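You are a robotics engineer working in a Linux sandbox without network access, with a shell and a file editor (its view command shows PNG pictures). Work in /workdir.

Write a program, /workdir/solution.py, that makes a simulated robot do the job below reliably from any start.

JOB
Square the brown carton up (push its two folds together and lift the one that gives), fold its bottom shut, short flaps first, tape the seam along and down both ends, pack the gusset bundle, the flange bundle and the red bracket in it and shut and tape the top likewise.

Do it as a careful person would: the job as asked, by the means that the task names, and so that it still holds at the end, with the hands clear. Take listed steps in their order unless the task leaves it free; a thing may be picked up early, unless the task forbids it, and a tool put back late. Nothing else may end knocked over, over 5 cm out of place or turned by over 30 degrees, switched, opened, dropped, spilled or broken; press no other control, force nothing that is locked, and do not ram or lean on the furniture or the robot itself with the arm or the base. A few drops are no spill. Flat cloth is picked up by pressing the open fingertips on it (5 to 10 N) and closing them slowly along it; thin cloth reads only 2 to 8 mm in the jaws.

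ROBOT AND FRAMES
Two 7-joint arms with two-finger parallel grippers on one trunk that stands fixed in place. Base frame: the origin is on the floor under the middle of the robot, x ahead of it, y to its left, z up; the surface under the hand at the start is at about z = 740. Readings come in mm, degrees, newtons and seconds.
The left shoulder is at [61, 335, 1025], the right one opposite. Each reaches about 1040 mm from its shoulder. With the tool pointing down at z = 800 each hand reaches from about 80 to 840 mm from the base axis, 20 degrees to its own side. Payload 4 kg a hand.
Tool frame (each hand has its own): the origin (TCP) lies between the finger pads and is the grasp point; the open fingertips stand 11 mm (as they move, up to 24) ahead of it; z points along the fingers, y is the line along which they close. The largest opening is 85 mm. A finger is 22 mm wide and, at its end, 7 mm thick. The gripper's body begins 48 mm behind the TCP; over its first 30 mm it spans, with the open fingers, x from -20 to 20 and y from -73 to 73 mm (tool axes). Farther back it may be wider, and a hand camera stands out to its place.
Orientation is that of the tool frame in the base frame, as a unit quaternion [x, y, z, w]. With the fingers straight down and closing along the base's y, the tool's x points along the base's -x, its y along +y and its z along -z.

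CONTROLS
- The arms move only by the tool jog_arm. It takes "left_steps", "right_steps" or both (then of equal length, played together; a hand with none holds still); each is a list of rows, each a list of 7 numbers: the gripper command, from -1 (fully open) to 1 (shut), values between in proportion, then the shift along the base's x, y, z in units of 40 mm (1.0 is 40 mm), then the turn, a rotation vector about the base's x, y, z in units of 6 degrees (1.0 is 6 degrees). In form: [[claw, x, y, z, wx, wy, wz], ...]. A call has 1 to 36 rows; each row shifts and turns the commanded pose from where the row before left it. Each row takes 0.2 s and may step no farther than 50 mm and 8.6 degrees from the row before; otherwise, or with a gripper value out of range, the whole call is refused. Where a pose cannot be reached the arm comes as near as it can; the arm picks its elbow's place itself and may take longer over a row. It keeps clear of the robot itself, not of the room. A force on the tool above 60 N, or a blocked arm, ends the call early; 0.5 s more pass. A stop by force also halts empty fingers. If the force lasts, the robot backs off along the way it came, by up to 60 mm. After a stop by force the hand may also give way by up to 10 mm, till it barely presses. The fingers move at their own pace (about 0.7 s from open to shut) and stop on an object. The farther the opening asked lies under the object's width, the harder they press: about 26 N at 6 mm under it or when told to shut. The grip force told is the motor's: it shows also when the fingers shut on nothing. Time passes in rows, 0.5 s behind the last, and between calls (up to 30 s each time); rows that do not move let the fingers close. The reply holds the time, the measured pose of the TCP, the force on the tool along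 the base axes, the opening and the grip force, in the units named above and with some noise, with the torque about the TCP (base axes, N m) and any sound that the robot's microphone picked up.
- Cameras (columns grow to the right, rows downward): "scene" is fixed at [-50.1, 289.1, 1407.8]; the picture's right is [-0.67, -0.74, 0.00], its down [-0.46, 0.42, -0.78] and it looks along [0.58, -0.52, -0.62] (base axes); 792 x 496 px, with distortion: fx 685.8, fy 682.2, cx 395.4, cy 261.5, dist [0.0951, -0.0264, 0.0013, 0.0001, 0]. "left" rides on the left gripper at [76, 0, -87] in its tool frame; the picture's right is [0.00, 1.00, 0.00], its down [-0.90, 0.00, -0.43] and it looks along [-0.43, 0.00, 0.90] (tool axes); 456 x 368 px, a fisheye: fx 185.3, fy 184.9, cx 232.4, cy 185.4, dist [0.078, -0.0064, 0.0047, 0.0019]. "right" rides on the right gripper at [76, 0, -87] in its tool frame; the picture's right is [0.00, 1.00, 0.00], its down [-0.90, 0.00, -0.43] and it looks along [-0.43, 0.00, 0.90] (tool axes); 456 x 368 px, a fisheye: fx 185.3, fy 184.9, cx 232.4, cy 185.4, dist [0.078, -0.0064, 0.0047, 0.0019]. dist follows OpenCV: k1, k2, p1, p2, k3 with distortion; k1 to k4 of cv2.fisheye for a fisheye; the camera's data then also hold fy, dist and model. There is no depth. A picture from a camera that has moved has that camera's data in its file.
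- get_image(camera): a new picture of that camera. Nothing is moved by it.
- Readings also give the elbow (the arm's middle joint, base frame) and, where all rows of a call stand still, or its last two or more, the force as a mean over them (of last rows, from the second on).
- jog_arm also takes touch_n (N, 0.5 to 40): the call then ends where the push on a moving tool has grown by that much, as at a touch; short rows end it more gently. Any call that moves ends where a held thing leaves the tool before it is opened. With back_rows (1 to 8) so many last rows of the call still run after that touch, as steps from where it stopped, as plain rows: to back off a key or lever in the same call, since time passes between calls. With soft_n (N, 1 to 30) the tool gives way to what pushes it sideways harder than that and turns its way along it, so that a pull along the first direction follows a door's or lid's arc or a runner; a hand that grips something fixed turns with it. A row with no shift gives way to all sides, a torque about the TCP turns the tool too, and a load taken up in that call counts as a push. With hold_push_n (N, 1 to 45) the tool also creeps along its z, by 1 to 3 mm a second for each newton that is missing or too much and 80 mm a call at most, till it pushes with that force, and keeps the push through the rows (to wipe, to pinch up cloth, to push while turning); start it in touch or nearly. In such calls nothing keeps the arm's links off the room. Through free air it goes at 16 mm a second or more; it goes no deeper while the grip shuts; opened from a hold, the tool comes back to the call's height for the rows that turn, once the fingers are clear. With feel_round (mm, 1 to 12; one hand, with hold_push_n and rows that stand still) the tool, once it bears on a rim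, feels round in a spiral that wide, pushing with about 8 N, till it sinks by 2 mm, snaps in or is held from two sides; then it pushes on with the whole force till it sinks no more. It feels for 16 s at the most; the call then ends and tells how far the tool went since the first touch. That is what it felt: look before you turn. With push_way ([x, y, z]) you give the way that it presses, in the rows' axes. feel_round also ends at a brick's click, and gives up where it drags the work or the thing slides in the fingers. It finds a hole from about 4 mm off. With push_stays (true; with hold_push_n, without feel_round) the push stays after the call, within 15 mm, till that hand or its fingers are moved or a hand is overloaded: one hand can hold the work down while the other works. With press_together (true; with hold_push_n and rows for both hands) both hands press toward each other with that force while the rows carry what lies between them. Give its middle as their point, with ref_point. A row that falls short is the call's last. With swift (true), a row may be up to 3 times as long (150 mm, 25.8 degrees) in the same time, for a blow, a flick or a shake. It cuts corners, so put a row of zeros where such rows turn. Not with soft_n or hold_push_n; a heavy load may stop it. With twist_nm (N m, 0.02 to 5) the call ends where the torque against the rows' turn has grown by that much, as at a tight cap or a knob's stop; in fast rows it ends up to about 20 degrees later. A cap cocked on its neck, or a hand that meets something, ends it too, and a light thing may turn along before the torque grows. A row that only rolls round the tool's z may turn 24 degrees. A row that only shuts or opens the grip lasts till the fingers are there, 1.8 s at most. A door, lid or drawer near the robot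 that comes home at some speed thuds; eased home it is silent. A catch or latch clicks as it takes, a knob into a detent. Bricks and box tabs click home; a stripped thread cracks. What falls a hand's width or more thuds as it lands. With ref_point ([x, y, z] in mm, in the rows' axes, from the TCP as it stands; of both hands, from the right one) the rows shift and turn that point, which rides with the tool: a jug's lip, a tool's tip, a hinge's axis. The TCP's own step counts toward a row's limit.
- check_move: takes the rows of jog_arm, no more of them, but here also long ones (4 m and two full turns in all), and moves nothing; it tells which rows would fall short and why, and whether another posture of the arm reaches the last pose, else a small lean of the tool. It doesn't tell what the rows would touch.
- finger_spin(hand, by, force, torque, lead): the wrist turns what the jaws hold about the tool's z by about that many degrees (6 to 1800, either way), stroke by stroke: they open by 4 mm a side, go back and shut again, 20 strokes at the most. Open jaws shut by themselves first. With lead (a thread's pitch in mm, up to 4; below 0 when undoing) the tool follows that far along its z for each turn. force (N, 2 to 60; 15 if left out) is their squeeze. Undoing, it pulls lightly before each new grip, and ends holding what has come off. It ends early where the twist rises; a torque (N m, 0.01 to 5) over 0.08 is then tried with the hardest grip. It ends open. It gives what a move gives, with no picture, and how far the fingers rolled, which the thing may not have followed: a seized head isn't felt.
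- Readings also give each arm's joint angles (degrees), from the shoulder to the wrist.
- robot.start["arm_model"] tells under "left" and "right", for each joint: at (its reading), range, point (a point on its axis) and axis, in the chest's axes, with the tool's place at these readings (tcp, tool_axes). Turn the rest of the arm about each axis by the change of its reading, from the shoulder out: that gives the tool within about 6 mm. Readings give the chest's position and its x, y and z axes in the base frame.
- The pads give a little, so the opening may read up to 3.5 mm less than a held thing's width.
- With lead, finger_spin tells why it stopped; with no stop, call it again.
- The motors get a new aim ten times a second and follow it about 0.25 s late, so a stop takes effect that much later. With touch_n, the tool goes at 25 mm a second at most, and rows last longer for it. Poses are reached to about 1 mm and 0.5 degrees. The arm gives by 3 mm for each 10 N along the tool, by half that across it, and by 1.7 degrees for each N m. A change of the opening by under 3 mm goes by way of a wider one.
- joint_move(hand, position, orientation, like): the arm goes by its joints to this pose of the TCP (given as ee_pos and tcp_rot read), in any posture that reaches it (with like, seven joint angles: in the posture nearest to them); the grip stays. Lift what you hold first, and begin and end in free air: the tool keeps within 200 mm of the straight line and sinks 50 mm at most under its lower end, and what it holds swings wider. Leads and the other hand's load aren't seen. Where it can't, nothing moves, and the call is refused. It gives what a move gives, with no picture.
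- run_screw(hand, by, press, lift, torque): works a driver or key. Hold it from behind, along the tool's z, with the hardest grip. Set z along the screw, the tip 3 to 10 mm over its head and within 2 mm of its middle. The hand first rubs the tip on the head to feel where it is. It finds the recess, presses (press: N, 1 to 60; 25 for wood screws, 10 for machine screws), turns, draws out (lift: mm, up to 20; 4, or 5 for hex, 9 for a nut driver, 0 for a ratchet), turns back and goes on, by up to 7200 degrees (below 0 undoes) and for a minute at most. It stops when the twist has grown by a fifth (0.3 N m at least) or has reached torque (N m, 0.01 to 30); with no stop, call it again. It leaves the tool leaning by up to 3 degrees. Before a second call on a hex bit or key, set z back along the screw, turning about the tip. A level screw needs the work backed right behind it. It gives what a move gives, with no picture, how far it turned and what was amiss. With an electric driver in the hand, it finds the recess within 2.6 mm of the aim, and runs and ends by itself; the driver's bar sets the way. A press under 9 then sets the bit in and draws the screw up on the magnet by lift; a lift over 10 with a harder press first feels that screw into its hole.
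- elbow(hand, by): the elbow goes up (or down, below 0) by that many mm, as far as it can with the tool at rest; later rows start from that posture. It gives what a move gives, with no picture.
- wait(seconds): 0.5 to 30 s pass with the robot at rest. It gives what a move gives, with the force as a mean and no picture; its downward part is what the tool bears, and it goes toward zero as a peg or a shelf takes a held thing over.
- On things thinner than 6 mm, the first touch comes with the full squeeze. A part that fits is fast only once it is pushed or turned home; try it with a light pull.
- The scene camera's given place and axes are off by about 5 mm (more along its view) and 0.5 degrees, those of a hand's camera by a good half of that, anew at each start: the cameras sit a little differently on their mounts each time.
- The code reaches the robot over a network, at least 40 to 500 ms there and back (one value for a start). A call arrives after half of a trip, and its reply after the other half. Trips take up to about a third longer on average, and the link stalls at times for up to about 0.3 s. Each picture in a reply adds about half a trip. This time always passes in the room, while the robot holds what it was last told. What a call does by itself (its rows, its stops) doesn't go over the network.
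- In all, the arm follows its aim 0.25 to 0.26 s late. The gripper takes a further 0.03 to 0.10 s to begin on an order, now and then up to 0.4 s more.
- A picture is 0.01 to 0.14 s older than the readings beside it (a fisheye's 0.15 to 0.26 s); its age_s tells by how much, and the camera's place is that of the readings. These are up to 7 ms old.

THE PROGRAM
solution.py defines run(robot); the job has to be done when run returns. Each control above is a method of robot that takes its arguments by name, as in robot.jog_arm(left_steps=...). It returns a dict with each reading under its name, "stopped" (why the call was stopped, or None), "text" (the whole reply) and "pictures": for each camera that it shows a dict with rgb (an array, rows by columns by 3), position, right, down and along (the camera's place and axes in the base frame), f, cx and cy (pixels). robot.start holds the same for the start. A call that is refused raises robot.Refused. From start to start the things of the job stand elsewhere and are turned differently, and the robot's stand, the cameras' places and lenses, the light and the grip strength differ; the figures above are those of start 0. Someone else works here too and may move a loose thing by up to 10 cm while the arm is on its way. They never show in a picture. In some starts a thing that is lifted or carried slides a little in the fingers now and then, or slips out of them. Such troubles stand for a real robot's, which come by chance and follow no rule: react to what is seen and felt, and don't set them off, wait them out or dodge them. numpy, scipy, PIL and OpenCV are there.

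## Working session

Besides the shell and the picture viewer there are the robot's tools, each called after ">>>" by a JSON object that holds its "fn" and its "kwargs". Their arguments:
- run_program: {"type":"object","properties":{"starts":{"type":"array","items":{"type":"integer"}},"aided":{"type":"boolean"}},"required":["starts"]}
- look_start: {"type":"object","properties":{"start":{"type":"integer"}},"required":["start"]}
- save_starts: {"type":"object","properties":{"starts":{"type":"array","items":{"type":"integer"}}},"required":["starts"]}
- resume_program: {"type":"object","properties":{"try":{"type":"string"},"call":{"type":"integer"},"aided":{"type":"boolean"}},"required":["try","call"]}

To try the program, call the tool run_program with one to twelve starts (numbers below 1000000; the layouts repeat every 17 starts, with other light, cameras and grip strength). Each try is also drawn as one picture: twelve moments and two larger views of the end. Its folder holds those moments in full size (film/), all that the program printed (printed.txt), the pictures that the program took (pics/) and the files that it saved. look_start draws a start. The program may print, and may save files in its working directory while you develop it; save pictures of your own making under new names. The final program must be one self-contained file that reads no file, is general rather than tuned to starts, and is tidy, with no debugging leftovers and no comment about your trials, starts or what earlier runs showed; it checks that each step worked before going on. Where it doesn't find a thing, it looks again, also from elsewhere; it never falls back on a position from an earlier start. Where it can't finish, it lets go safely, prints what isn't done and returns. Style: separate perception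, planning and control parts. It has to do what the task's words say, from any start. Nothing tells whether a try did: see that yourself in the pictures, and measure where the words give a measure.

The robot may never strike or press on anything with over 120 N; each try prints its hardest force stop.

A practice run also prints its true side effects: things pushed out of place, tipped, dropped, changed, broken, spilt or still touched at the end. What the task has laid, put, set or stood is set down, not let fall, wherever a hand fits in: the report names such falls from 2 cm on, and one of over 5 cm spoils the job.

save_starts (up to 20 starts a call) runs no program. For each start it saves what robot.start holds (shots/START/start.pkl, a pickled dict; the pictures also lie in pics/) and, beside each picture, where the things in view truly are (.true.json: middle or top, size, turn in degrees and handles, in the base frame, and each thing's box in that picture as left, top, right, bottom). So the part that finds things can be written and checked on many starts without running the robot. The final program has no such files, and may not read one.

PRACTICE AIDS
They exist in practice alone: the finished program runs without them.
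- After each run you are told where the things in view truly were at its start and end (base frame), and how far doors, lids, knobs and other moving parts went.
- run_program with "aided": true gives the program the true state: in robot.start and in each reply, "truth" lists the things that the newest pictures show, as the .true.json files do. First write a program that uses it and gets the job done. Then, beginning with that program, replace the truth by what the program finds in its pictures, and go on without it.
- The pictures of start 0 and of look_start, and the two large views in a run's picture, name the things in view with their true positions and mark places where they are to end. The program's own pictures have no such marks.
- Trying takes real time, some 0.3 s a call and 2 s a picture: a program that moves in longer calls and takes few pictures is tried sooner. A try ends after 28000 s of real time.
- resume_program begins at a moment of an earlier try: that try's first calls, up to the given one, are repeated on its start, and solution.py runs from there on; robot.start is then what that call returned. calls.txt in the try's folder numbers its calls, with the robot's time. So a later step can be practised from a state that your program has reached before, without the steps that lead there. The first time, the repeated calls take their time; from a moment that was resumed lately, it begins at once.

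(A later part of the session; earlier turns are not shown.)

```bash
cd /workdir; cat src/f_control.py src/z_dev.py
```

```text
# =============================================================================================
# Control
# =============================================================================================
ROW_TIME, ROW_SHIFT, ROW_TURN, MOST_ROWS = 0.2, 40.0, 6.0, 36


class Arms:
    """Turns hand paths into robot calls and keeps track of where the hands were told to be."""

    def __init__(self, robot):
        self.robot = robot
        self.reading = robot.start
        self.model = {hand: ArmModel(robot.start, hand) for hand in HANDS}
        self.aim = {hand: self.pose(hand)._replace(gap=FULL_GAP) for hand in HANDS}
        self.heard = ""

    # ---- readings
    def pose(self, hand):
        return Pose(np.array(self.reading[hand + "_ee_pos"]),
                    Rotation.from_quat(self.reading[hand + "_tcp_rot"]).as_matrix())

    def force(self, hand):
        return np.array(self.reading[hand + "_force"])

    def joints(self, hand):
        return np.array(self.reading[hand + "_joint angles"])

    def gap(self, hand):
        return self.reading[hand + "_opening"]

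    def squeeze(self, hand):
        return self.reading[hand + "_gripper_force"]

    def view(self, camera):
        return View(self.robot.get_image(camera=camera)["pictures"][camera])

    def note(self, reading):
        self.reading = reading
        self.heard += " " + str(reading.get("heard") or "")

    def wait(self, seconds):
        for part in np.diff(np.linspace(0, seconds, int(np.ceil(seconds / 30)) + 1)):
            self.note(self.robot.wait(seconds=float(part)))

    def take_aim_from_readings(self, *hands):
        for hand in hands:
            self.aim[hand] = self.pose(hand)._replace(gap=self.aim[hand].gap)

    # ---- motion
    def rows(self, paths, speed, turn, rest):
        """Rows that play the hands' paths together, and the aims that they end at."""
        aim, rows = {hand: self.aim[hand] for hand in paths}, {hand: [] for hand in paths}
        for goals in zip(*paths.values()):
            steps = {hand: (goal.p - aim[hand].p, turn_between(aim[hand].R, goal.R))
                     for hand, goal in zip(paths, goals)}
            time = max(max(np.linalg.norm(shift) / speed, np.linalg.norm(spin) / turn)
                       for shift, spin in steps.values())
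            count = max(1, int(np.ceil(time / ROW_TIME - 1e-6)))
            for hand, goal in zip(paths, goals):
                aim[hand] = goal._replace(gap=aim[hand].gap if goal.gap is None else goal.gap)
                shift, spin = steps[hand]
                row = [1 - 2 * aim[hand].gap / FULL_GAP,
                       *(shift / count / ROW_SHIFT), *(spin / count / ROW_TURN)]
                rows[hand] += [[float(v) for v in row]] * count
        for hand in paths:
            rows[hand] += [rows[hand][-1][:1] + [0.0] * 6] * rest
        return rows, aim

    def move(self, paths, speed=100, turn=25, rest=3, **options):
        """Play paths {hand: pose or poses}. Returns why the robot stopped early, or None."""
        paths = {hand: [path] if isinstance(path, Pose) else path for hand, path in paths.items()}
        rows, aim = self.rows(paths, speed, turn, rest)
        for first in range(0, len(next(iter(rows.values()))), MOST_ROWS):
            steps = {hand + "_steps": rows[hand][first:first + MOST_ROWS] for hand in rows}
            self.note(self.robot.jog_arm(**steps, **options))
            if self.reading["stopped"]:
                break
        self.aim.update(aim)
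        if self.reading["stopped"]:
            self.take_aim_from_readings(*HANDS)
        elif "out of reach" in self.reading["text"]:
            self.take_aim_from_readings(*paths)
            return "out of reach"
        return self.reading["stopped"]

    def play(self, paths, **options):
        """Play paths that must run to their end."""
        stop = self.move(paths, **options)
        if stop:
            raise Trouble(f"a hand was stopped ({stop})")

    def fly(self, goals, speed=220, turn=40, rest=3):
        flights = {hand: self.model[hand].flight(self.joints(hand), self.aim[hand], goal)
                   for hand, goal in goals.items()}
        count = max(map(len, flights.values()))
        return self.move({hand: resampled(self.aim[hand], flight, count)
                          for hand, flight in flights.items()}, speed, turn, rest)

    def go(self, goals, **options):
        """Take hands through free air to {hand: pose}, and make sure that they get there."""
        for _ in range(4):
            stop = self.fly(goals, **options)
            if stop and "limit" in stop:
                raise Trouble(f"a hand met something on its way ({stop})")
            off = [hand for hand, goal in goals.items()
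                   if np.linalg.norm(self.pose(hand).p - goal.p) > 4
                   or np.linalg.norm(turn_between(self.pose(hand).R, goal.R)) > 1.2]
            if not off:
                return
            self.take_aim_from_readings(*off)
        raise Trouble(f"the {off[0]} hand cannot get to where it is needed")

    def grip(self, hand, gap, rest=4):
        self.move({hand: self.aim[hand]._replace(gap=gap)}, rest=rest)

    def rise(self, *hands):
        """Lift hands to where they pass over everything on the bench."""
        goals = {hand: self.model[hand].raised(self.aim[hand]) for hand in hands
                 if self.aim[hand].p[2] < CLEAR_HEIGHT - 20}
        if goals:
            self.move(goals, speed=220, rest=0)

    def prepare(self, paths):
        """Take hands over the top to the first of {hand: poses}, in postures that suit them all."""
        self.rise(*paths)
        highs = {hand: self.model[hand].raised(path[0]) for hand, path in paths.items()}
        for hand, path in paths.items():
            model, q, aim = self.model[hand], self.joints(hand), self.aim[hand]
            room = model.ease(q, [aim, *model.flight(q, aim, highs[hand]), *path])
            if room < 10:
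                posture, best = model.best_posture([highs[hand], *path])
                if best > room + 2:
                    self.change_posture(hand, highs[hand], posture)
        firsts = {hand: path[0] for hand, path in paths.items()}
        if any(np.linalg.norm(highs[hand].p - firsts[hand].p) > 1 for hand in paths):
            self.fly(highs, rest=0)
        self.go(firsts)

    def change_posture(self, hand, pose, like):
        try:
            self.note(self.robot.joint_move(
                hand=hand, position=pose.p.tolist(), like=like.tolist(),
                orientation=Rotation.from_matrix(pose.R).as_quat().tolist()))
        except self.robot.Refused:
            return
        self.aim[hand] = pose._replace(gap=self.aim[hand].gap)
        if self.reading["stopped"]:
            self.take_aim_from_readings(*HANDS)


class Roller:
    """Runs the roller of the held gun over the carton.

    The robot keeps up the push by itself. Each roll goes on from where the last one ended, so
    what the hand creeps for that carries over and makes up for errors in what was seen.
    """

    def __init__(self, arms, carton, hold, roll):
        self.arms, self.carton, self.hold, self.roll = arms, carton, hold, roll
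        self.weight = arms.force("right")

    def glide(self, *rolls, rest=3, **options):
        drift = self.arms.aim["right"].p - hand_for_roll(self.carton, self.roll, self.hold).p
        path = []
        for goal in rolls:
            count = int(abs(goal.pitch - self.roll.pitch) / 3) + 1
            path += [hand_for_roll(self.carton,
                                   Roll(*(a + k * (b - a) for a, b in zip(self.roll, goal))),
                                   self.hold) for k in np.linspace(0, 1, count + 1)[1:]]
            self.roll = goal
        self.arms.play({"right": [shifted(pose, drift) for pose in path]},
                       speed=30, turn=14, rest=rest, **options)

    def press(self, roll):
        """Roll on to here, pushing as the roll says."""
        wanted, normal = np.linalg.norm(roll.push), self.carton.R @ unit(roll.push)
        for _ in range(3):
            self.glide(roll, rest=5, push_way=(-normal).tolist(), hold_push_n=float(wanted))
            if (self.arms.force("right") - self.weight) @ normal > 0.7 * wanted:
                return


def resampled(start, path, count):
    """The path from `start` as `count` evenly spread poses."""
    poses = [start] + path
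    marks = np.linspace(0, len(path), count + 1)[1:]
    firsts = np.minimum(marks.astype(int), len(path) - 1)
    return [between(poses[i], poses[i + 1], mark - i) for i, mark in zip(firsts, marks)]




# ======================================= DEV ==================================================
import pickle, os, glob, sys, traceback, time
np.set_printoptions(precision=1, suppress=True, linewidth=200)
_LOG = open('log.txt', 'a')
def log(*a): _LOG.write(" ".join(map(str, a)) + "\n"); _LOG.flush()
_print = print
def print(*a): _print(*a); log('PRINT', *a)
class Spy:
    def __init__(s, robot, n=0):
        s.r = robot; s.Refused = robot.Refused; s.start = dict(robot.start); s.n = n; s.T = {}; s.job = None; s.fresh = []; s.tag = ''
        if 'arm_model' not in s.start: s.start['arm_model'] = pickle.load(open('/workdir/shots/0/start.pkl', 'rb'))['arm_model']
        s.truth(s.start); os.makedirs('st', exist_ok=True); os.makedirs('ds', exist_ok=True)
    def truth(s, r):
        if r.get('truth'): s.fresh = []
        for t in r.get('truth') or []: k = t['name'].replace('brown carton ', ''); s.T[k] = t; s.fresh.append(k)
    def save(s):
        j = s.job
        if j: pickle.dump(({h: tuple(a) for h, a in j.arms.aim.items()}, s.T, {k: (type(v).__name__, tuple(v)) if isinstance(v, tuple) else ('', v) for k, v in vars(j).items() if k not in ("arms", "eyes", "steps")}), open(f'st/{s.n}.pkl', 'wb'))
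    def __getattr__(s, name):
        def call(**kw):
            s.save()
            try: r = getattr(s.r, name)(**kw)
            except s.Refused as e: log('REFUSED', name, e); raise
            s.n += 1; s.truth(r)
            names = []; f = sys._getframe(1)
            while f:
                if hasattr(Job, f.f_code.co_name) or f.f_code.co_name == 'press': names.append(f.f_code.co_name)
                f = f.f_back
            s.tag = '<'.join(names[:2])
            if name == 'get_image':
                pic = dict(r['pictures'][kw['camera']]); rgb = pic.pop('rgb'); cv2.imwrite(f'ds/{s.n}.png', np.ascontiguousarray(rgb[..., ::-1])); j = s.job
                pickle.dump(dict(pic=pic, camera=kw['camera'], tag='<'.join(names), truth={k: s.T[k] for k in s.fresh}, reading={k: v for k, v in r.items() if k.startswith(('left_', 'right_'))},
                                 carton=j and tuple(j.carton), shape=j and tuple(j.shape)), open(f'ds/{s.n}.pkl', 'wb'))
                return r
            hs = [h for h in HANDS if h + '_steps' in kw or kw.get('hand') == h] or HANDS
            msg = f"[{s.n}] {s.tag}{'' if name=='jog_arm' else ' '+name} {r['t']:.0f}s"
            for h in hs: msg += f" | {h[0]} {np.array(r[h+'_ee_pos']).round().astype(int)} F{np.array(r[h+'_force'])} g{r[h+'_opening']:.0f}/{r[h+'_gripper_force']:.0f} q{np.array(r[h+'_joint angles']).round().astype(int)}"
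            head = ' / '.join(l for l in r['text'].split('\n') if l and not l.startswith(('t: ', 'left_', 'right_', 'chest', 'truth', 'left joints', 'right joints', 'stops so far')))[:130]
            log(' '.join(msg.split()).replace('[ ', '['), ('!! ' + head) if head else '')
            return r
        return call
def true_carton(T, guess):
    """(Place, Shape) from whatever parts of the carton the truth lists."""
    P = lambda k, f='centre': np.array(T[k][f], float)
    shear = next((v for v in (T.get('left wall', {}).get('now'), T.get('right wall', {}).get('now'), 180 - T['back wall']['now'] if 'back wall' in T else None) if v is not None), None)
    if 'brown carton' not in T: return None
    b = T['brown carton']; yaw = nearest_turn(b['yaw'], guess.yaw, 180)
    if b['tilt'] < 45: return Place(np.array([*b['centre'][:2], BENCH]), yaw), Shape(True, 2.0 if shear is None else shear)
    z = b['centre'][2]; end = 'bottom' if z > 830 else 'top'
    if 'left wall' in T and 'right wall' in T:
        o = (P('left wall') + P('right wall')) / 2; y2 = nearest_turn(heading_of(P('right wall') - P('left wall')), yaw, 180); yaw = np.clip(y2, yaw - .5, yaw + .5)
    else: o = P('brown carton') + heading(yaw + 90) * 77 * (1 if end == 'bottom' else -1)
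    ang = lambda ks: (lambda v: float(np.mean(v)) if v else None)([T[f'{k} {end} flap']['now'] for k in ks if f'{k} {end} flap' in T])
    s, l = ang(('left', 'right')), ang(('front', 'back'))
    return Place(o, yaw), Shape(False, 90.0 if shear is None else shear, 90.0 if s is None else s, 0.0 if l is None else l)
def true_hold(g, hand):
    o = hand.R.T @ (np.array(g['centre']) - hand.p); h = hand.R.T @ (np.array(g['handles'][0]) - hand.p); d = o - h
    b = np.degrees(np.arctan2(d[2], d[0])); p = -gun_hold(b, 0, 0).R @ o
    return b, p
class TrueEyes:
    def __init__(s, spy): s.spy = spy
    def now(s): return {k: s.spy.T[k] for k in s.spy.fresh}
    def carton(s, views, guess, shapes):
        r = true_carton(s.now(), guess)
        if not r: s.spy.get_image(camera='scene'); r = true_carton(s.now(), guess)
        log('   carton', r); return r
    def gun(s, views):
        g = s.now().get('red tape gun'); log('   gun', g and (g['centre'], g['yaw'], g['tilt']))
        return g and Place(np.array(g['centre'], float), g['yaw'])
    def hold(s, view, hand, guess):
        g = s.now().get('red tape gun')
        if not g: log('   no truth for the gun'); return guess
        b, p = true_hold(g, hand); log('   hold', round(b, 1), p)
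        return gun_hold(b, p[0], p[2]) if abs(p[1] - HANDLE_Y) < 10 else None
    def good(s, good, views, guess=None):
        g = s.now().get(good.name); log('   good', g and (g['centre'], g['yaw'], g['tilt']))
        if g: return Place(np.array([*g['centre'][:2], g['foot_top_z'][0]], float), nearest_turn(g['yaw'], guess.yaw, 180) if guess else g['yaw'])
    def packed(s, good, views, carton):
        g = s.now().get(good.name); log('   packed', g and (carton.local(np.array(g['centre'])), g['tilt']))
        return g and np.all(np.abs(carton.local(np.array(g['centre']))) < [110, 75, 50])
_Job = Job
def drive(robot, true=True, src=None, n=0, first=0, last=99):
    """Run steps first..last, optionally resuming from call n of run src."""
    spy = Spy(robot, n); job = _Job(spy); spy.job = job
    if true: job.eyes = TrueEyes(spy)
    if src:
        aim, T, state = pickle.load(open(glob.glob(f'/workdir/runs/{src}/st/{n}.pkl')[0], 'rb'))
        job.arms.aim = {h: Pose(*a) for h, a in aim.items()}; spy.T = {**T, **spy.T}
        for k, (t, v) in state.items(): setattr(job, k, globals()[t](*v) if t else v)
    steps = job.steps()
    def wrap(i, name, step):
        def go():
            log(f'=== step {i} {name} from call {spy.n}')
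            try: step()
            except Trouble: raise
            except Exception: log(traceback.format_exc()); raise
        return name, go
    job.steps = lambda: [wrap(i, *s) for i, s in enumerate(steps) if first <= i <= last]
    class J(_Job):
        def __new__(cls, robot): return job
    globals()['Job'] = J
    try: _run(spy)
    finally: spy.save(); globals()['Job'] = _Job
_run = run
```

```bash
cd /workdir; cat src/g_steps.py
```

```text
# =============================================================================================
# The job
# =============================================================================================
OTHER = {"left": "right", "right": "left"}
GUN_SIDE, GOODS_SIDE = np.array([470.0, -550.0, BENCH]), np.array([500.0, 130.0, BENCH])
GRIP_SLANT, HELD = 20.0, gun_hold(48, -56, 2.5)     # the gun is taken so, and droops to this


class Job:
    """The steps of the job. Each looks first, and raises Trouble unless it sees that it worked."""

    def __init__(self, robot):
        self.arms = Arms(robot)
        self.eyes = Eyes()
        self.carton, self.shape = Place(np.array([440.0, -160.0, BENCH]), -90.0), FLAT
        self.gun_place = self.hold = None
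        self.light_gap = 20.0

    def steps(self):
        return [("square the carton up", self.square),
                ("stand it bottom up", self.stand_up),
                *self.closing("bottom", 160),
                ("turn it over", self.turn_over),
                *[(f"pack the {good.name}", partial(self.pack, good)) for good in GOODS],
                *self.closing("top", 144)]

    def closing(self, end, short_angle):
        return [(f"fold the short {end} flaps", partial(self.fold_short, short_angle)),
                (f"fold the long {end} flaps", self.fold_long),
                (f"tape the {end}", self.tape)]

    # ---- looking
    def search(self, hand, around, find, name):
        """Look down at a point, then at points beside it, till find(views) gives something."""
        for aside in ([0, 0, 0], [-30, 110, 0], [-30, -110, 0], [90, 0, 0], [-110, 0, 0]):
            self.arms.prepare({OTHER[hand]: [parked(OTHER[hand])],
                               hand: [looking(self.arms.model[hand], around + aside)]})
            found = find([self.arms.view(hand)])
            if found:
                return found
        raise Trouble(f"the {name} is not to be seen")

    def find_carton(self, *shapes):
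        shapes = shapes or [self.shape]
        self.carton, self.shape = self.search(
            "right", self.carton.origin,
            lambda views: self.eyes.carton(views, self.carton, shapes), "carton")

    def carton_stayed(self, *hands):
        """Look at the carton from where the hands are, and follow it if it lies a little off."""
        found = self.eyes.carton([self.arms.view(hand) for hand in hands], self.carton,
                                 [self.shape])
        if found and found[0].agrees(self.carton, 15, 6):
            self.carton = found[0]
            return True
        return False

    def reach_carton(self, plan, spot=None):
        """Bring both hands to the first of the steps plan(), once the carton is seen to stay."""
        for _ in range(3):
            if spot:
                self.slide_to(spot)
            self.arms.prepare(in_turn(plan()))
            if self.carton_stayed(*HANDS):
                self.arms.go(plan()[0])
                return plan()[1:]
            self.find_carton()
        raise Trouble("the carton is not where it was seen")

    # ---- handling the carton
    def descend(self, goals):
        """Move into a narrow place, ready to stop at anything that is in the way."""
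        if self.arms.move(goals, touch_n=9):
            raise Trouble("something is in the way of the fingers")

    def clamp(self, beside, tight):
        """Come down beside the carton's ends and press on them."""
        self.descend(beside)
        self.arms.play(tight, speed=30)
        if min(END[hand] * self.arms.force(hand) @ self.carton.along for hand in HANDS) < 3:
            self.arms.move(beside, speed=40)
            raise Trouble("the carton is not between the hands")

    def carry(self, stages, spot=None):
        """Clamp the carton between the hands, take it through stages() and let go of it."""
        def clamps(stage, half):
            return both_hands(clamp_from_side, stage[0], half, *stage[1:])

        def plan():
            first, *others = stages()
            return [lifted(clamps((*first[:2], first[2] + 15), 145), 110),
                    clamps(first, 135), clamps(first, 105),
                    *[clamps(stage, 105) for stage in others],
                    lifted(clamps(others[-1], 160), 170)]

        beside, tight, *way, down, above = self.reach_carton(plan, spot)
        last = stages()[-1]
        self.clamp(beside, tight)
        self.arms.play(in_turn(way), turn=28)
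        self.arms.play(down, speed=30)
        self.arms.move(clamps(last, 135), speed=40)
        self.arms.go(clamps(last, 140))
        self.arms.go(above)
        self.carton = last[0]

    def slide_to(self, spot):
        """Slide the standing carton to a spot, unless it is there."""
        goal = at_height(spot, self.carton.origin[2])
        if self.carton.agrees(goal, 20, 6):
            return

        def plan():
            way = [on_the_way(self.carton, goal, k) for k in np.linspace(0, 1, 7)]
            poses = [(way[0], 138, 115), (way[0], 130, 20), *[(place, 107, 20) for place in way],
                     (goal, 130, 20), (goal, 138, 115)]
            return [both_hands(clamp_from_above, *pose) for pose in poses]

        beside, tight, *way, apart, above = self.reach_carton(plan)
        self.clamp(beside, tight)
        self.arms.play(in_turn(way), speed=60, turn=20)
        self.carton = goal
        if self.arms.move(apart, speed=40):
            self.arms.go(apart)
        self.arms.go(above)

    def square(self):
        self.find_carton(self.shape, FLAT, Shape(True, 45), Shape(True, 80))
        if self.shape.shear > 68:
            return
        shear = self.shape.shear

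        def plan():
            return [lifted(on_folds(self.carton, shear, -16, -16), 100),
                    on_folds(self.carton, shear, -9, -9), *squaring(self.carton, shear)[0]]

        beside, *raising = self.reach_carton(plan)
        self.descend(beside)
        self.arms.play(on_folds(self.carton, shear, *((18, 13) if shear < 10 else (5, 2))), speed=25)
        self.arms.play(in_turn(raising[:3]), speed=40, rest=2)
        self.arms.play(in_turn(raising[3:]), speed=60)
        self.carton = squaring(self.carton, shear)[1]
        self.arms.move({"right": shifted(raising[-1]["right"], 48 * Z + 15 * self.carton.along)},
                       speed=30)
        self.arms.move({"right": shifted(self.arms.aim["right"], 60 * Z),
                        "left": shifted(self.arms.aim["left"], 100 * Z - 30 * self.carton.along)})
        self.find_carton(Shape(True, 80), Shape(True, 45), FLAT)
        if self.shape.shear < 68:
            raise Trouble("the carton did not stay open")

    def stand_up(self):
        self.carry(lambda: standing_up(self.carton, self.shape.shear))
        self.carton = at_height(self.carton, ON_FLAPS)
        self.find_carton(OPEN)

    def turn_over(self):
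        self.carry(lambda: turning_over(self.carton), FOLDING_SPOT)
        self.carton = at_height(self.carton, UPRIGHT)
        self.find_carton(OPEN)

    # ---- flaps
    def fold(self, on_flap, start, angle, rest):
        """Fold two facing flaps past `rest`, hold them there to set the creases, and let go."""
        def steps(first, last):
            angles = np.linspace(first, last, int(abs(last - first) / 12) + 2)
            return [both_hands(on_flap, self.carton, a) for a in angles]

        def plan():
            beside = both_hands(on_flap, self.carton, start, 20)
            return [lifted(beside, 95), beside, *steps(start, angle)]

        beside, *folding = self.reach_carton(plan, FOLDING_SPOT)
        self.descend(beside)
        self.arms.play(in_turn(folding), speed=60)
        self.arms.wait(20)
        self.arms.move(in_turn(steps(angle, rest - 10)), speed=60)
        self.arms.move(lifted(self.arms.aim, 90), speed=150)

    def fold_short(self, angle):
        self.fold(on_short_flap, min(self.shape.short, 70), angle, 88)
        self.find_carton(Shape(False, 90, 90), Shape(False, 90, 45), OPEN)
        if self.shape.short < 78:
            raise Trouble("the short flaps did not stay down")

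    def fold_long(self):
        self.fold(on_long_flap, min(self.shape.long, 30), 96, 53)
        self.find_carton(self.shape._replace(long=53), self.shape._replace(long=15))
        if self.shape.long < 42:
            raise Trouble("the long flaps did not stay bent in")

    # ---- taping
    def tape(self):
        self.slide_to(TAPING_SPOT)
        try:
            self.take_gun()
            self.lay_tape()
        finally:
            if self.hold:
                self.put_gun_back()
        self.find_carton(self.shape._replace(long=90), self.shape)
        if self.shape.long < 80:
            raise Trouble("the flaps did not stay shut")

    def take_gun(self):
        arms, grip = self.arms, gun_hold(GRIP_SLANT, -48, 4)
        around = self.gun_place.origin if self.gun_place else GUN_SIDE
        for _ in range(3):
            place = self.search("right", around, self.eyes.gun, "tape gun")
            on_handle = hand_on_gun(gun_on_tip(place, 0), grip, 45)
            arms.prepare({"right": [shifted(on_handle, -110 * on_handle.R[:, 2]), on_handle,
                                    shifted(on_handle, 250 * Z)]})
            seen = self.eyes.gun([arms.view("right")])
            if seen and seen.agrees(place, 15, 6):
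                break
        else:
            raise Trouble("the tape gun is not where it was seen")
        on_handle = hand_on_gun(gun_on_tip(seen, 0), grip, 45)
        arms.go({"right": shifted(on_handle, -60 * on_handle.R[:, 2])})
        self.descend({"right": on_handle})
        self.gun_place, self.hold = seen, grip
        # In a light grip the gun droops as it is lifted, till its handle rests against the hand.
        self.grip_lightly()
        arms.play({"right": [hand_on_gun(gun_on_tip(seen, pitch), grip)._replace(R=on_handle.R)
                             for pitch in (10, 20, 29)]}, speed=60)
        arms.grip("right", 0)
        arms.play({"right": shifted(arms.aim["right"], 120 * Z)})
        self.see_hold()

    def grip_lightly(self):
        self.arms.grip("right", self.light_gap)
        if self.arms.squeeze("right") < 7:
            self.light_gap -= 0.3 * (9 - self.arms.squeeze("right"))
            self.arms.grip("right", self.light_gap)

    def see_hold(self):
        self.hold = self.eyes.hold(self.arms.view("right"), self.arms.pose("right"), HELD)
        if not self.hold:
            raise Trouble("the tape gun is not in the hand")

    def put_gun_back(self):
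        arms, hold, place = self.arms, self.hold, self.gun_place
        pitch = np.degrees(np.arctan2(hold.R[0, 2], -hold.R[2, 2])) - GRIP_SLANT
        on_tip = hand_on_gun(gun_on_tip(place, pitch), hold)
        arms.go({"right": shifted(on_tip, 140 * Z)}, turn=30)
        arms.go({"right": shifted(on_tip, 15 * Z)})
        arms.move({"right": shifted(on_tip, -2 * Z)}, speed=30)
        arms.grip("right", self.light_gap)
        arms.move({"right": [hand_on_gun(gun_on_tip(place, k * pitch), hold)._replace(R=on_tip.R)
                             for k in (0.7, 0.4, 0.2, 0.05)]}, speed=50)
        arms.grip("right", 45)
        self.hold = None
        arms.move({"right": shifted(arms.aim["right"], -70 * on_tip.R[:, 2])})

    def hold_shut(self, along):
        """Press both long flaps down with the left hand; that also pins the carton."""
        up = -6
        for _ in range(6):
            self.arms.play({"left": holding_down(self.carton, along, up)}, speed=50)
            push = self.arms.force("left")[2]
            if push > 14:
                return
            up -= np.clip(17 - push, 2, 8)
        raise Trouble("the left hand does not find the carton's top")

    def leave_top(self, along):
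        self.arms.move({"left": [holding_down(self.carton, along, 30),
                                 holding_down(self.carton, along, 60, -130)]})

    def lay_tape(self):
        arms = self.arms
        arms.prepare({"left": [looking(arms.model["left"], self.carton.origin)]})
        if not self.carton_stayed("left"):
            raise Trouble("the carton is not where it was left")
        arms.prepare({"left": [holding_down(self.carton, 75, 70, -150),
                               holding_down(self.carton, 75, -20)]})
        way = [hand_for_roll(self.carton, roll, self.hold) for roll in TO_SEAM]
        arms.go({"right": way[0]}, turn=30)
        arms.play({"right": way[1:]}, speed=150, turn=30)
        self.see_hold()
        arms.go({"right": hand_for_roll(self.carton, TO_SEAM[-1], self.hold)})
        arms.go({"left": holding_down(self.carton, 75, 70)})
        self.hold_shut(75)
        arms.wait(1.5)

        roller = Roller(arms, self.carton, self.hold, TO_SEAM[-1])
        arms.heard = ""
        for roll in UP_FIRST_END:
            roller.press(roll)
        self.leave_top(75)
        for roll in ALONG_SEAM:
            roller.press(roll)
        arms.go({"left": holding_down(self.carton, 0, 30)})
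        self.hold_shut(0)
        roller.glide(*ROUND_EDGE)
        for roll in DOWN_SECOND_END:
            roller.press(roll)
        for roll in CUTTING:
            roller.press(roll)
            if "snap" in arms.heard:
                break
        roller.glide(FROM_SEAM[0])
        arms.take_aim_from_readings("right")
        self.leave_top(0)
        arms.go({"left": parked("left")})
        arms.play({"right": [hand_for_roll(self.carton, roll, self.hold) for roll in FROM_SEAM[1:]]},
                  speed=150, turn=30)
        self.see_hold()
        if "rip" not in arms.heard or "snap" not in arms.heard:
            raise Trouble("the tape was not heard to run and to be cut")

    # ---- packing
    def pack(self, good):
        arms = self.arms
        self.slide_to(FOLDING_SPOT)
        side = self.take_good(good)
        arms.go({"left": in_slot(good, self.carton, side, 200)})
        if not self.carton_stayed("left"):
            raise Trouble("the carton is not where it was left")
        arms.go({"left": in_slot(good, self.carton, side, 200)})
        arms.play({"left": [in_slot(good, self.carton, side, up) for up in (95, 30)]}, speed=80)
        arms.move({"left": in_slot(good, self.carton, side, -8)}, speed=25, touch_n=5)
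        arms.move({"left": shifted(arms.aim["left"], Z)._replace(gap=60)}, rest=4)
        arms.move({"left": shifted(arms.aim["left"], -60 * arms.aim["left"].R[:, 2])}, speed=60)
        arms.go({"left": in_slot(good, self.carton, side, 200)})
        if not self.eyes.packed(good, [arms.view("left")], self.carton):
            raise Trouble(f"the {good.name} is not seen in the carton")

    def take_good(self, good):
        arms, find = self.arms, partial(self.eyes.good, good)
        for _ in range(3):
            place = self.search("left", GOODS_SIDE, find, good.name)
            place, side, path = way_to_pack(arms.model["left"], good, place, self.carton)
            arms.prepare({"left": path})
            seen = find([arms.view("left")], place)
            if seen and seen.agrees(place, 15, 8):
                break
        else:
            raise Trouble(f"the {good.name} is not where it was seen")
        arms.go({"left": on_good(good, seen, 45, 72)})
        self.descend({"left": on_good(good, seen)})
        arms.grip("left", 30, rest=5)
        arms.move({"left": [on_good(good, seen, 50),
                            arms.model["left"].raised(on_good(good, seen), CARRY_HEIGHT)]})
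        if arms.gap("left") < 36:
            raise Trouble(f"the {good.name} is not in the hand")
        return side

    def back_off(self):
        self.arms.rise(*HANDS)


def run(robot):
    job = Job(robot)
    steps = job.steps()
    for index, (name, step) in enumerate(steps):
        for _ in range(3):
            try:
                step()
                break
            except Trouble as trouble:
                print(f"Trying to {name}: {trouble}.")
                job.back_off()
        else:
            print("Not done: " + ", ".join(name for name, _ in steps[index:]) + ".")
            return
    job.back_off()
    print("The carton is packed, shut and taped.")
```

```bash
cd /workdir; cat pv.py; cat fake.py; cat fakeall.sh; cat sm.sh; cat show.sh; cat t.py; ls runs | tail -20; ls runs/055_start14/ds | head -100
```

```text
"""dev helpers for perception"""
import sys,glob,time,pickle,json; sys.path.insert(0,'/workdir')
exec(''.join(open(f).read() for f in sorted(glob.glob('/workdir/src/[a-e]_*.py'))))
import ds
from ds import get,ids,save
RUNS=['055_start0','055_start1','055_start7','055_start8','055_start9','055_start14']
def hand_of(r,h): return Pose(np.array(r[h+'_ee_pos']),Rotation.from_quat(r[h+'_tcp_rot']).as_matrix(),r[h+'_opening'])
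import re,functools
@functools.lru_cache(None)
def mount(run,h):
    s=int(run.split('start')[1]); st=pickle.load(open(f'/workdir/shots/{s}/start.pkl','rb')); p=st['pictures'][h]; H=hand_of(st,h)
    C=np.array([p[k] for k in ('right','down','along')]); return C@(H.p-p['position']), C@H.R
@functools.lru_cache(None)
def merr(s,h):
    try: C=pickle.load(open('/tmp/merr.pkl','rb'))
    except Exception: C={}
    if (s,h) not in C:
        st=pickle.load(open(f'/workdir/shots/{s}/start.pkl','rb')); C[s,h]=mount_error(st['pictures'][h],hand_of(st,h)); pickle.dump(C,open('/tmp/merr.pkl','wb'))
    return C[s,h]
def ortho(v,place,xr,yr,z,res):
    xs=np.arange(xr[0],xr[1],res); ys=np.arange(yr[0],yr[1],res)
    P=place.origin+Z*z+xs[None,:,None]*place.along-ys[:,None,None]*place.across
    uv=v.pixels(P).astype(np.float32); return cv2.remap(v.rgb,uv[...,0],uv[...,1],cv2.INTER_CUBIC)
def load(run,n):
    d=get(run,n); h=d['camera']; p=d['pic']
    if d.get('hand'): hand=Pose(*d['hand'])
    else:
        gap=85
        for l in open(f'/workdir/runs/{run}/log.txt'):
            m=re.match(r'\[(\d+)\]',l)
            if m and int(m[1])>n: break
            m=re.search(r'\| '+h[0]+r' \[[^|]*? g(-?\d+)/',l)
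            if m: gap=int(m[1])
        o,R=mount(run,h); C=np.array([p[k] for k in ('right','down','along')]); hand=Pose(p['position']+C.T@o,C.T@R,gap)
    v=View(p,hand,d['error'] if 'error' in d else merr(int(run.split('start')[1]),h)); v.rgb=p['rgb']; v.d=d; v.T=d['truth']; v.guess=Place(*d['carton']); return v
def shot(s,h):
    st=pickle.load(open(f'/workdir/shots/{s}/start.pkl','rb')); v=View(st['pictures'][h],hand_of(st,h),merr(s,h)); v.rgb=np.array(st['pictures'][h]['rgb'])
    T={}
    for f in glob.glob(f'/workdir/shots/{s}/pics/*.true.json'):
        j=json.load(open(f))
        for t in (j if isinstance(j,list) else j['things']): T[t['name'].replace('brown carton ','')]=t
    return v,T
def true_carton(T, guess):
    P = lambda k, f='centre': np.array(T[k][f], float)
    shear = next((v for v in (T.get('left wall', {}).get('now'), T.get('right wall', {}).get('now'), 180 - T['back wall']['now'] if 'back wall' in T else None) if v is not None), None)
    if 'brown carton' not in T: return None
    b = T['brown carton']; yaw = nearest_turn(b['yaw'], guess.yaw, 180)
    if b['tilt'] < 45: return Place(np.array([*b['centre'][:2], BENCH]), yaw), Shape(LYING, 2.0 if shear is None else shear)
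    z = b['centre'][2]; end = 'bottom' if z > 830 else 'top'
    sh=90.0 if shear is None else shear
    if end=='top': sh=180-sh
    o = P('brown carton') + (heading(yaw + 90) * 77 + heading(yaw)*75*cos(sh)) * (1 if end == 'bottom' else -1)
    if 'left wall' in T and 'right wall' in T: o = (P('left wall') + P('right wall')) / 2
    ang = lambda ks: (lambda v: float(np.mean(v)) if v else None)([T[f'{k} {end} flap']['now'] for k in ks if f'{k} {end} flap' in T])
    s, l = ang(('left', 'right')), ang(('front', 'back')); st=INVERTED if end=='bottom' else UPRIGHT
    return Place(np.array([*o[:2],st]), yaw), Shape(st, sh, 90.0 if s is None else s, 0.0 if l is None else l, bool(l and l>80))
def overlay(v,sk,k=2,col=(0,255,255),im=None,text=None,allp=False):
    if im is None: im=cv2.resize(v.rgb,None,fx=k,fy=k,interpolation=cv2.INTER_CUBIC)
    seen=v.sees(sk)|allp
    for p in v.pixels(sk.points[seen]): cv2.circle(im,(int((p[0]+.5)*k),int((p[1]+.5)*k)),1 if k>1 else 0,col,-1)
    if text: cv2.putText(im,text,(2,14),0,.5,(255,255,0),1)
    return im
"""Kinematic smoke test of the job's code paths: python3 fake.py START"""
import sys,os,pickle,json,glob
os.makedirs('/tmp/fake'+sys.argv[1],exist_ok=True); os.chdir('/tmp/fake'+sys.argv[1]); open('log.txt','w')
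exec(open('/workdir/solution.py').read())
N=int(sys.argv[1]); S=pickle.load(open(f'/workdir/shots/{N}/start.pkl','rb'))
T={}
for f in glob.glob(f'/workdir/shots/{N}/pics/*.true.json'):
    for t in (lambda d:d if isinstance(d,list) else d['things'])(json.load(open(f))): T[t['name']]=t
if 'brown carton' not in T: c=T['brown carton back wall']['centre']; yw={3:-100,5:-80,6:-105,8:-85,9:-112}[N]; T['brown carton']=dict(centre=np.array(c)-150*heading(yw),yaw=yw)
T.setdefault('red tape gun',dict(centre=[450+N*8,-480-N*15,769],yaw=-27+N*5))
class Fake:
    class Refused(Exception): pass
    def __init__(s):
        s.start=S; s.M={h:ArmModel(S,h) for h in HANDS}; s.q={h:np.array(S[h+'_joint angles']) for h in HANDS}; s.t=0; s.g={h:85 for h in HANDS}
        s.p={h:Pose(np.array(S[h+'_ee_pos']),Rotation.from_quat(S[h+'_tcp_rot']).as_matrix()) for h in HANDS}
    def reply(s,text=''):
        r=dict(t=s.t,stopped=None,text=text,heard='rip snap')
        for h in HANDS: r.update({h+'_ee_pos':s.p[h].p,h+'_tcp_rot':Rotation.from_matrix(s.p[h].R).as_quat(),h+'_force':[0,0,20.],h+'_opening':48,h+'_gripper_force':20,h+'_joint angles':s.q[h]})
        return r
    def jog_arm(s,touch_n=None,push_way=None,hold_push_n=None,**kw):
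        msg=set()
        for k,rows in kw.items():
            h=k[:-6]; m=s.M[h]; assert 1<=len(rows)<=36
            for r in rows:
                assert abs(r[0])<=1 and np.linalg.norm(r[1:4])*40<=50 and np.linalg.norm(r[4:])*6<=8.6,r
                s.p[h]=Pose(s.p[h].p+np.array(r[1:4])*40,Rotation.from_rotvec(np.array(r[4:])*6,True).as_matrix()@s.p[h].R); s.q[h],_=m.follow(s.q[h],s.p[h])
                room=np.minimum(s.q[h]-m.low,m.high-s.q[h])
                if room.min()<2: msg.add(f'{h} J{room.argmin()+1} limit')
                if m.stretch(s.p[h])>728: msg.add(f'{h} stretched')
        s.t+=.2*len(rows)+.5; return s.reply(' '.join(msg))
    def joint_move(s,hand,position,orientation,like):
        s.p[hand]=Pose(np.array(position),Rotation.from_quat(orientation).as_matrix()); s.q[hand]=np.array(like); s.t+=10; return s.reply('jm')
    def wait(s,seconds): s.t+=seconds; return s.reply()
    def get_image(s,camera): return dict(s.reply(),pictures={camera:dict(S['pictures'][camera])})
class TrueEyes:
    def __init__(s,spy): s.first=True
    def carton(s,views,guess,shapes):
        if s.first: s.first=False; b=T['brown carton']; return Place(np.array([*b['centre'][:2],740.]),b['yaw']),FLAT
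        return guess,shapes[0]
    def gun(s,views,guess=None): g=T['red tape gun']; return Place(np.array(g['centre']),g['yaw'])
    def hold(s,view,hand,guess): return guess
    def good(s,good,views,guess=None): g=T[good.name]; return guess or Place(np.array([*g['centre'][:2],745.]),g['yaw'])
    def __getattr__(s,k): return lambda *a,**k: True
Job.clamp=lambda s,a,b:(s.descend(a),s.arms.play(b,speed=30))
Roller.press=lambda s,roll:s.glide(roll)
t0=time.time(); drive(Fake()); _print('cpu',round(time.time()-t0))
os.system("grep -E '!!|PRINT' log.txt | grep -v jm$ | sed -E 's/ F\\[[^]]*\\] g[0-9/]*//g' | cut -c1-200; tail -2 log.txt | cut -c1-60; grep -c joint_move log.txt")
#!/bin/bash
cd /workdir; L=${@:-0 1 2 3 4 5 6 7 8 9 10 11 12 13 14 15 16}
for n in $L; do echo $n; done | xargs -P2 -I{} sh -c 'python3 fake.py {} > /tmp/fk{}.txt 2>&1'; for n in $L; do echo "#$n $(tail -3 /tmp/fk$n.txt | cut -c1-32 | tr '\n' ' ')"; head -n -3 /tmp/fk$n.txt | cut -c1-190 | grep -v "packed, shut" | tail -6; done
#!/bin/bash
# sm.sh run-prefix...: steps, stops and prints only
for r in "$@"; do for d in /workdir/runs/${r}*; do echo "## $(basename $d)"; grep -E "^===|!!|PRINT|REFUSED|Error|File" $d/log.txt | grep -v "heard: rip$" | sed -E 's/ q\[[^]]*\]//g' | cut -c1-${W:-210}; done; done
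show () 
{ 
    sed -E 's/ q\[[^]]*\]//g; s/<lay_tape//; s/; the commanded.*//' runs/$1/log.txt | awk -v a=$2 -v b=$3 'match($0,/^\[([0-9]+)\]/){n=substr($0,2,RLENGTH-2)+0} n>=a && n<=b' | cut -c1-${4:-140}
}
def run(robot): drive(robot)
043_start10
044_start10
045_start10
046_start10
047_start10
048_start10
049_start10
050_start10
051_start10
052_start10
053_start1
054_start1
054_start14
055_start0
055_start1
055_start14
055_start7
055_start8
055_start9
056_start0
10.pkl
10.png
144.pkl
144.png
155.pkl
155.png
160.pkl
160.png
161.pkl
161.png
173.pkl
173.png
174.pkl
174.png
186.pkl
186.png
189.pkl
189.png
193.pkl
193.png
199.pkl
199.png
20.pkl
20.png
206.pkl
206.png
209.pkl
209.png
212.pkl
212.png
218.pkl
218.png
225.pkl
225.png
228.pkl
228.png
232.pkl
232.png
239.pkl
239.png
246.pkl
246.png
25.pkl
25.png
250.pkl
250.png
251.pkl
251.png
26.pkl
26.png
260.pkl
260.png
263.pkl
263.png
264.pkl
264.png
274.pkl
274.png
278.pkl
278.png
279.pkl
279.png
290.pkl
290.png
294.pkl
294.png
301.pkl
301.png
304.pkl
304.png
309.pkl
309.png
343.pkl
343.png
354.pkl
354.png
38.pkl
38.png
4.pkl
4.png
41.pkl
41.png
42.pkl
42.png
51.pkl
51.png
53.pkl
53.png
54.pkl
54.png
63.pkl
63.png
67.pkl
67.png
68.pkl
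68.png
79.pkl
79.png
83.pkl
83.png
```

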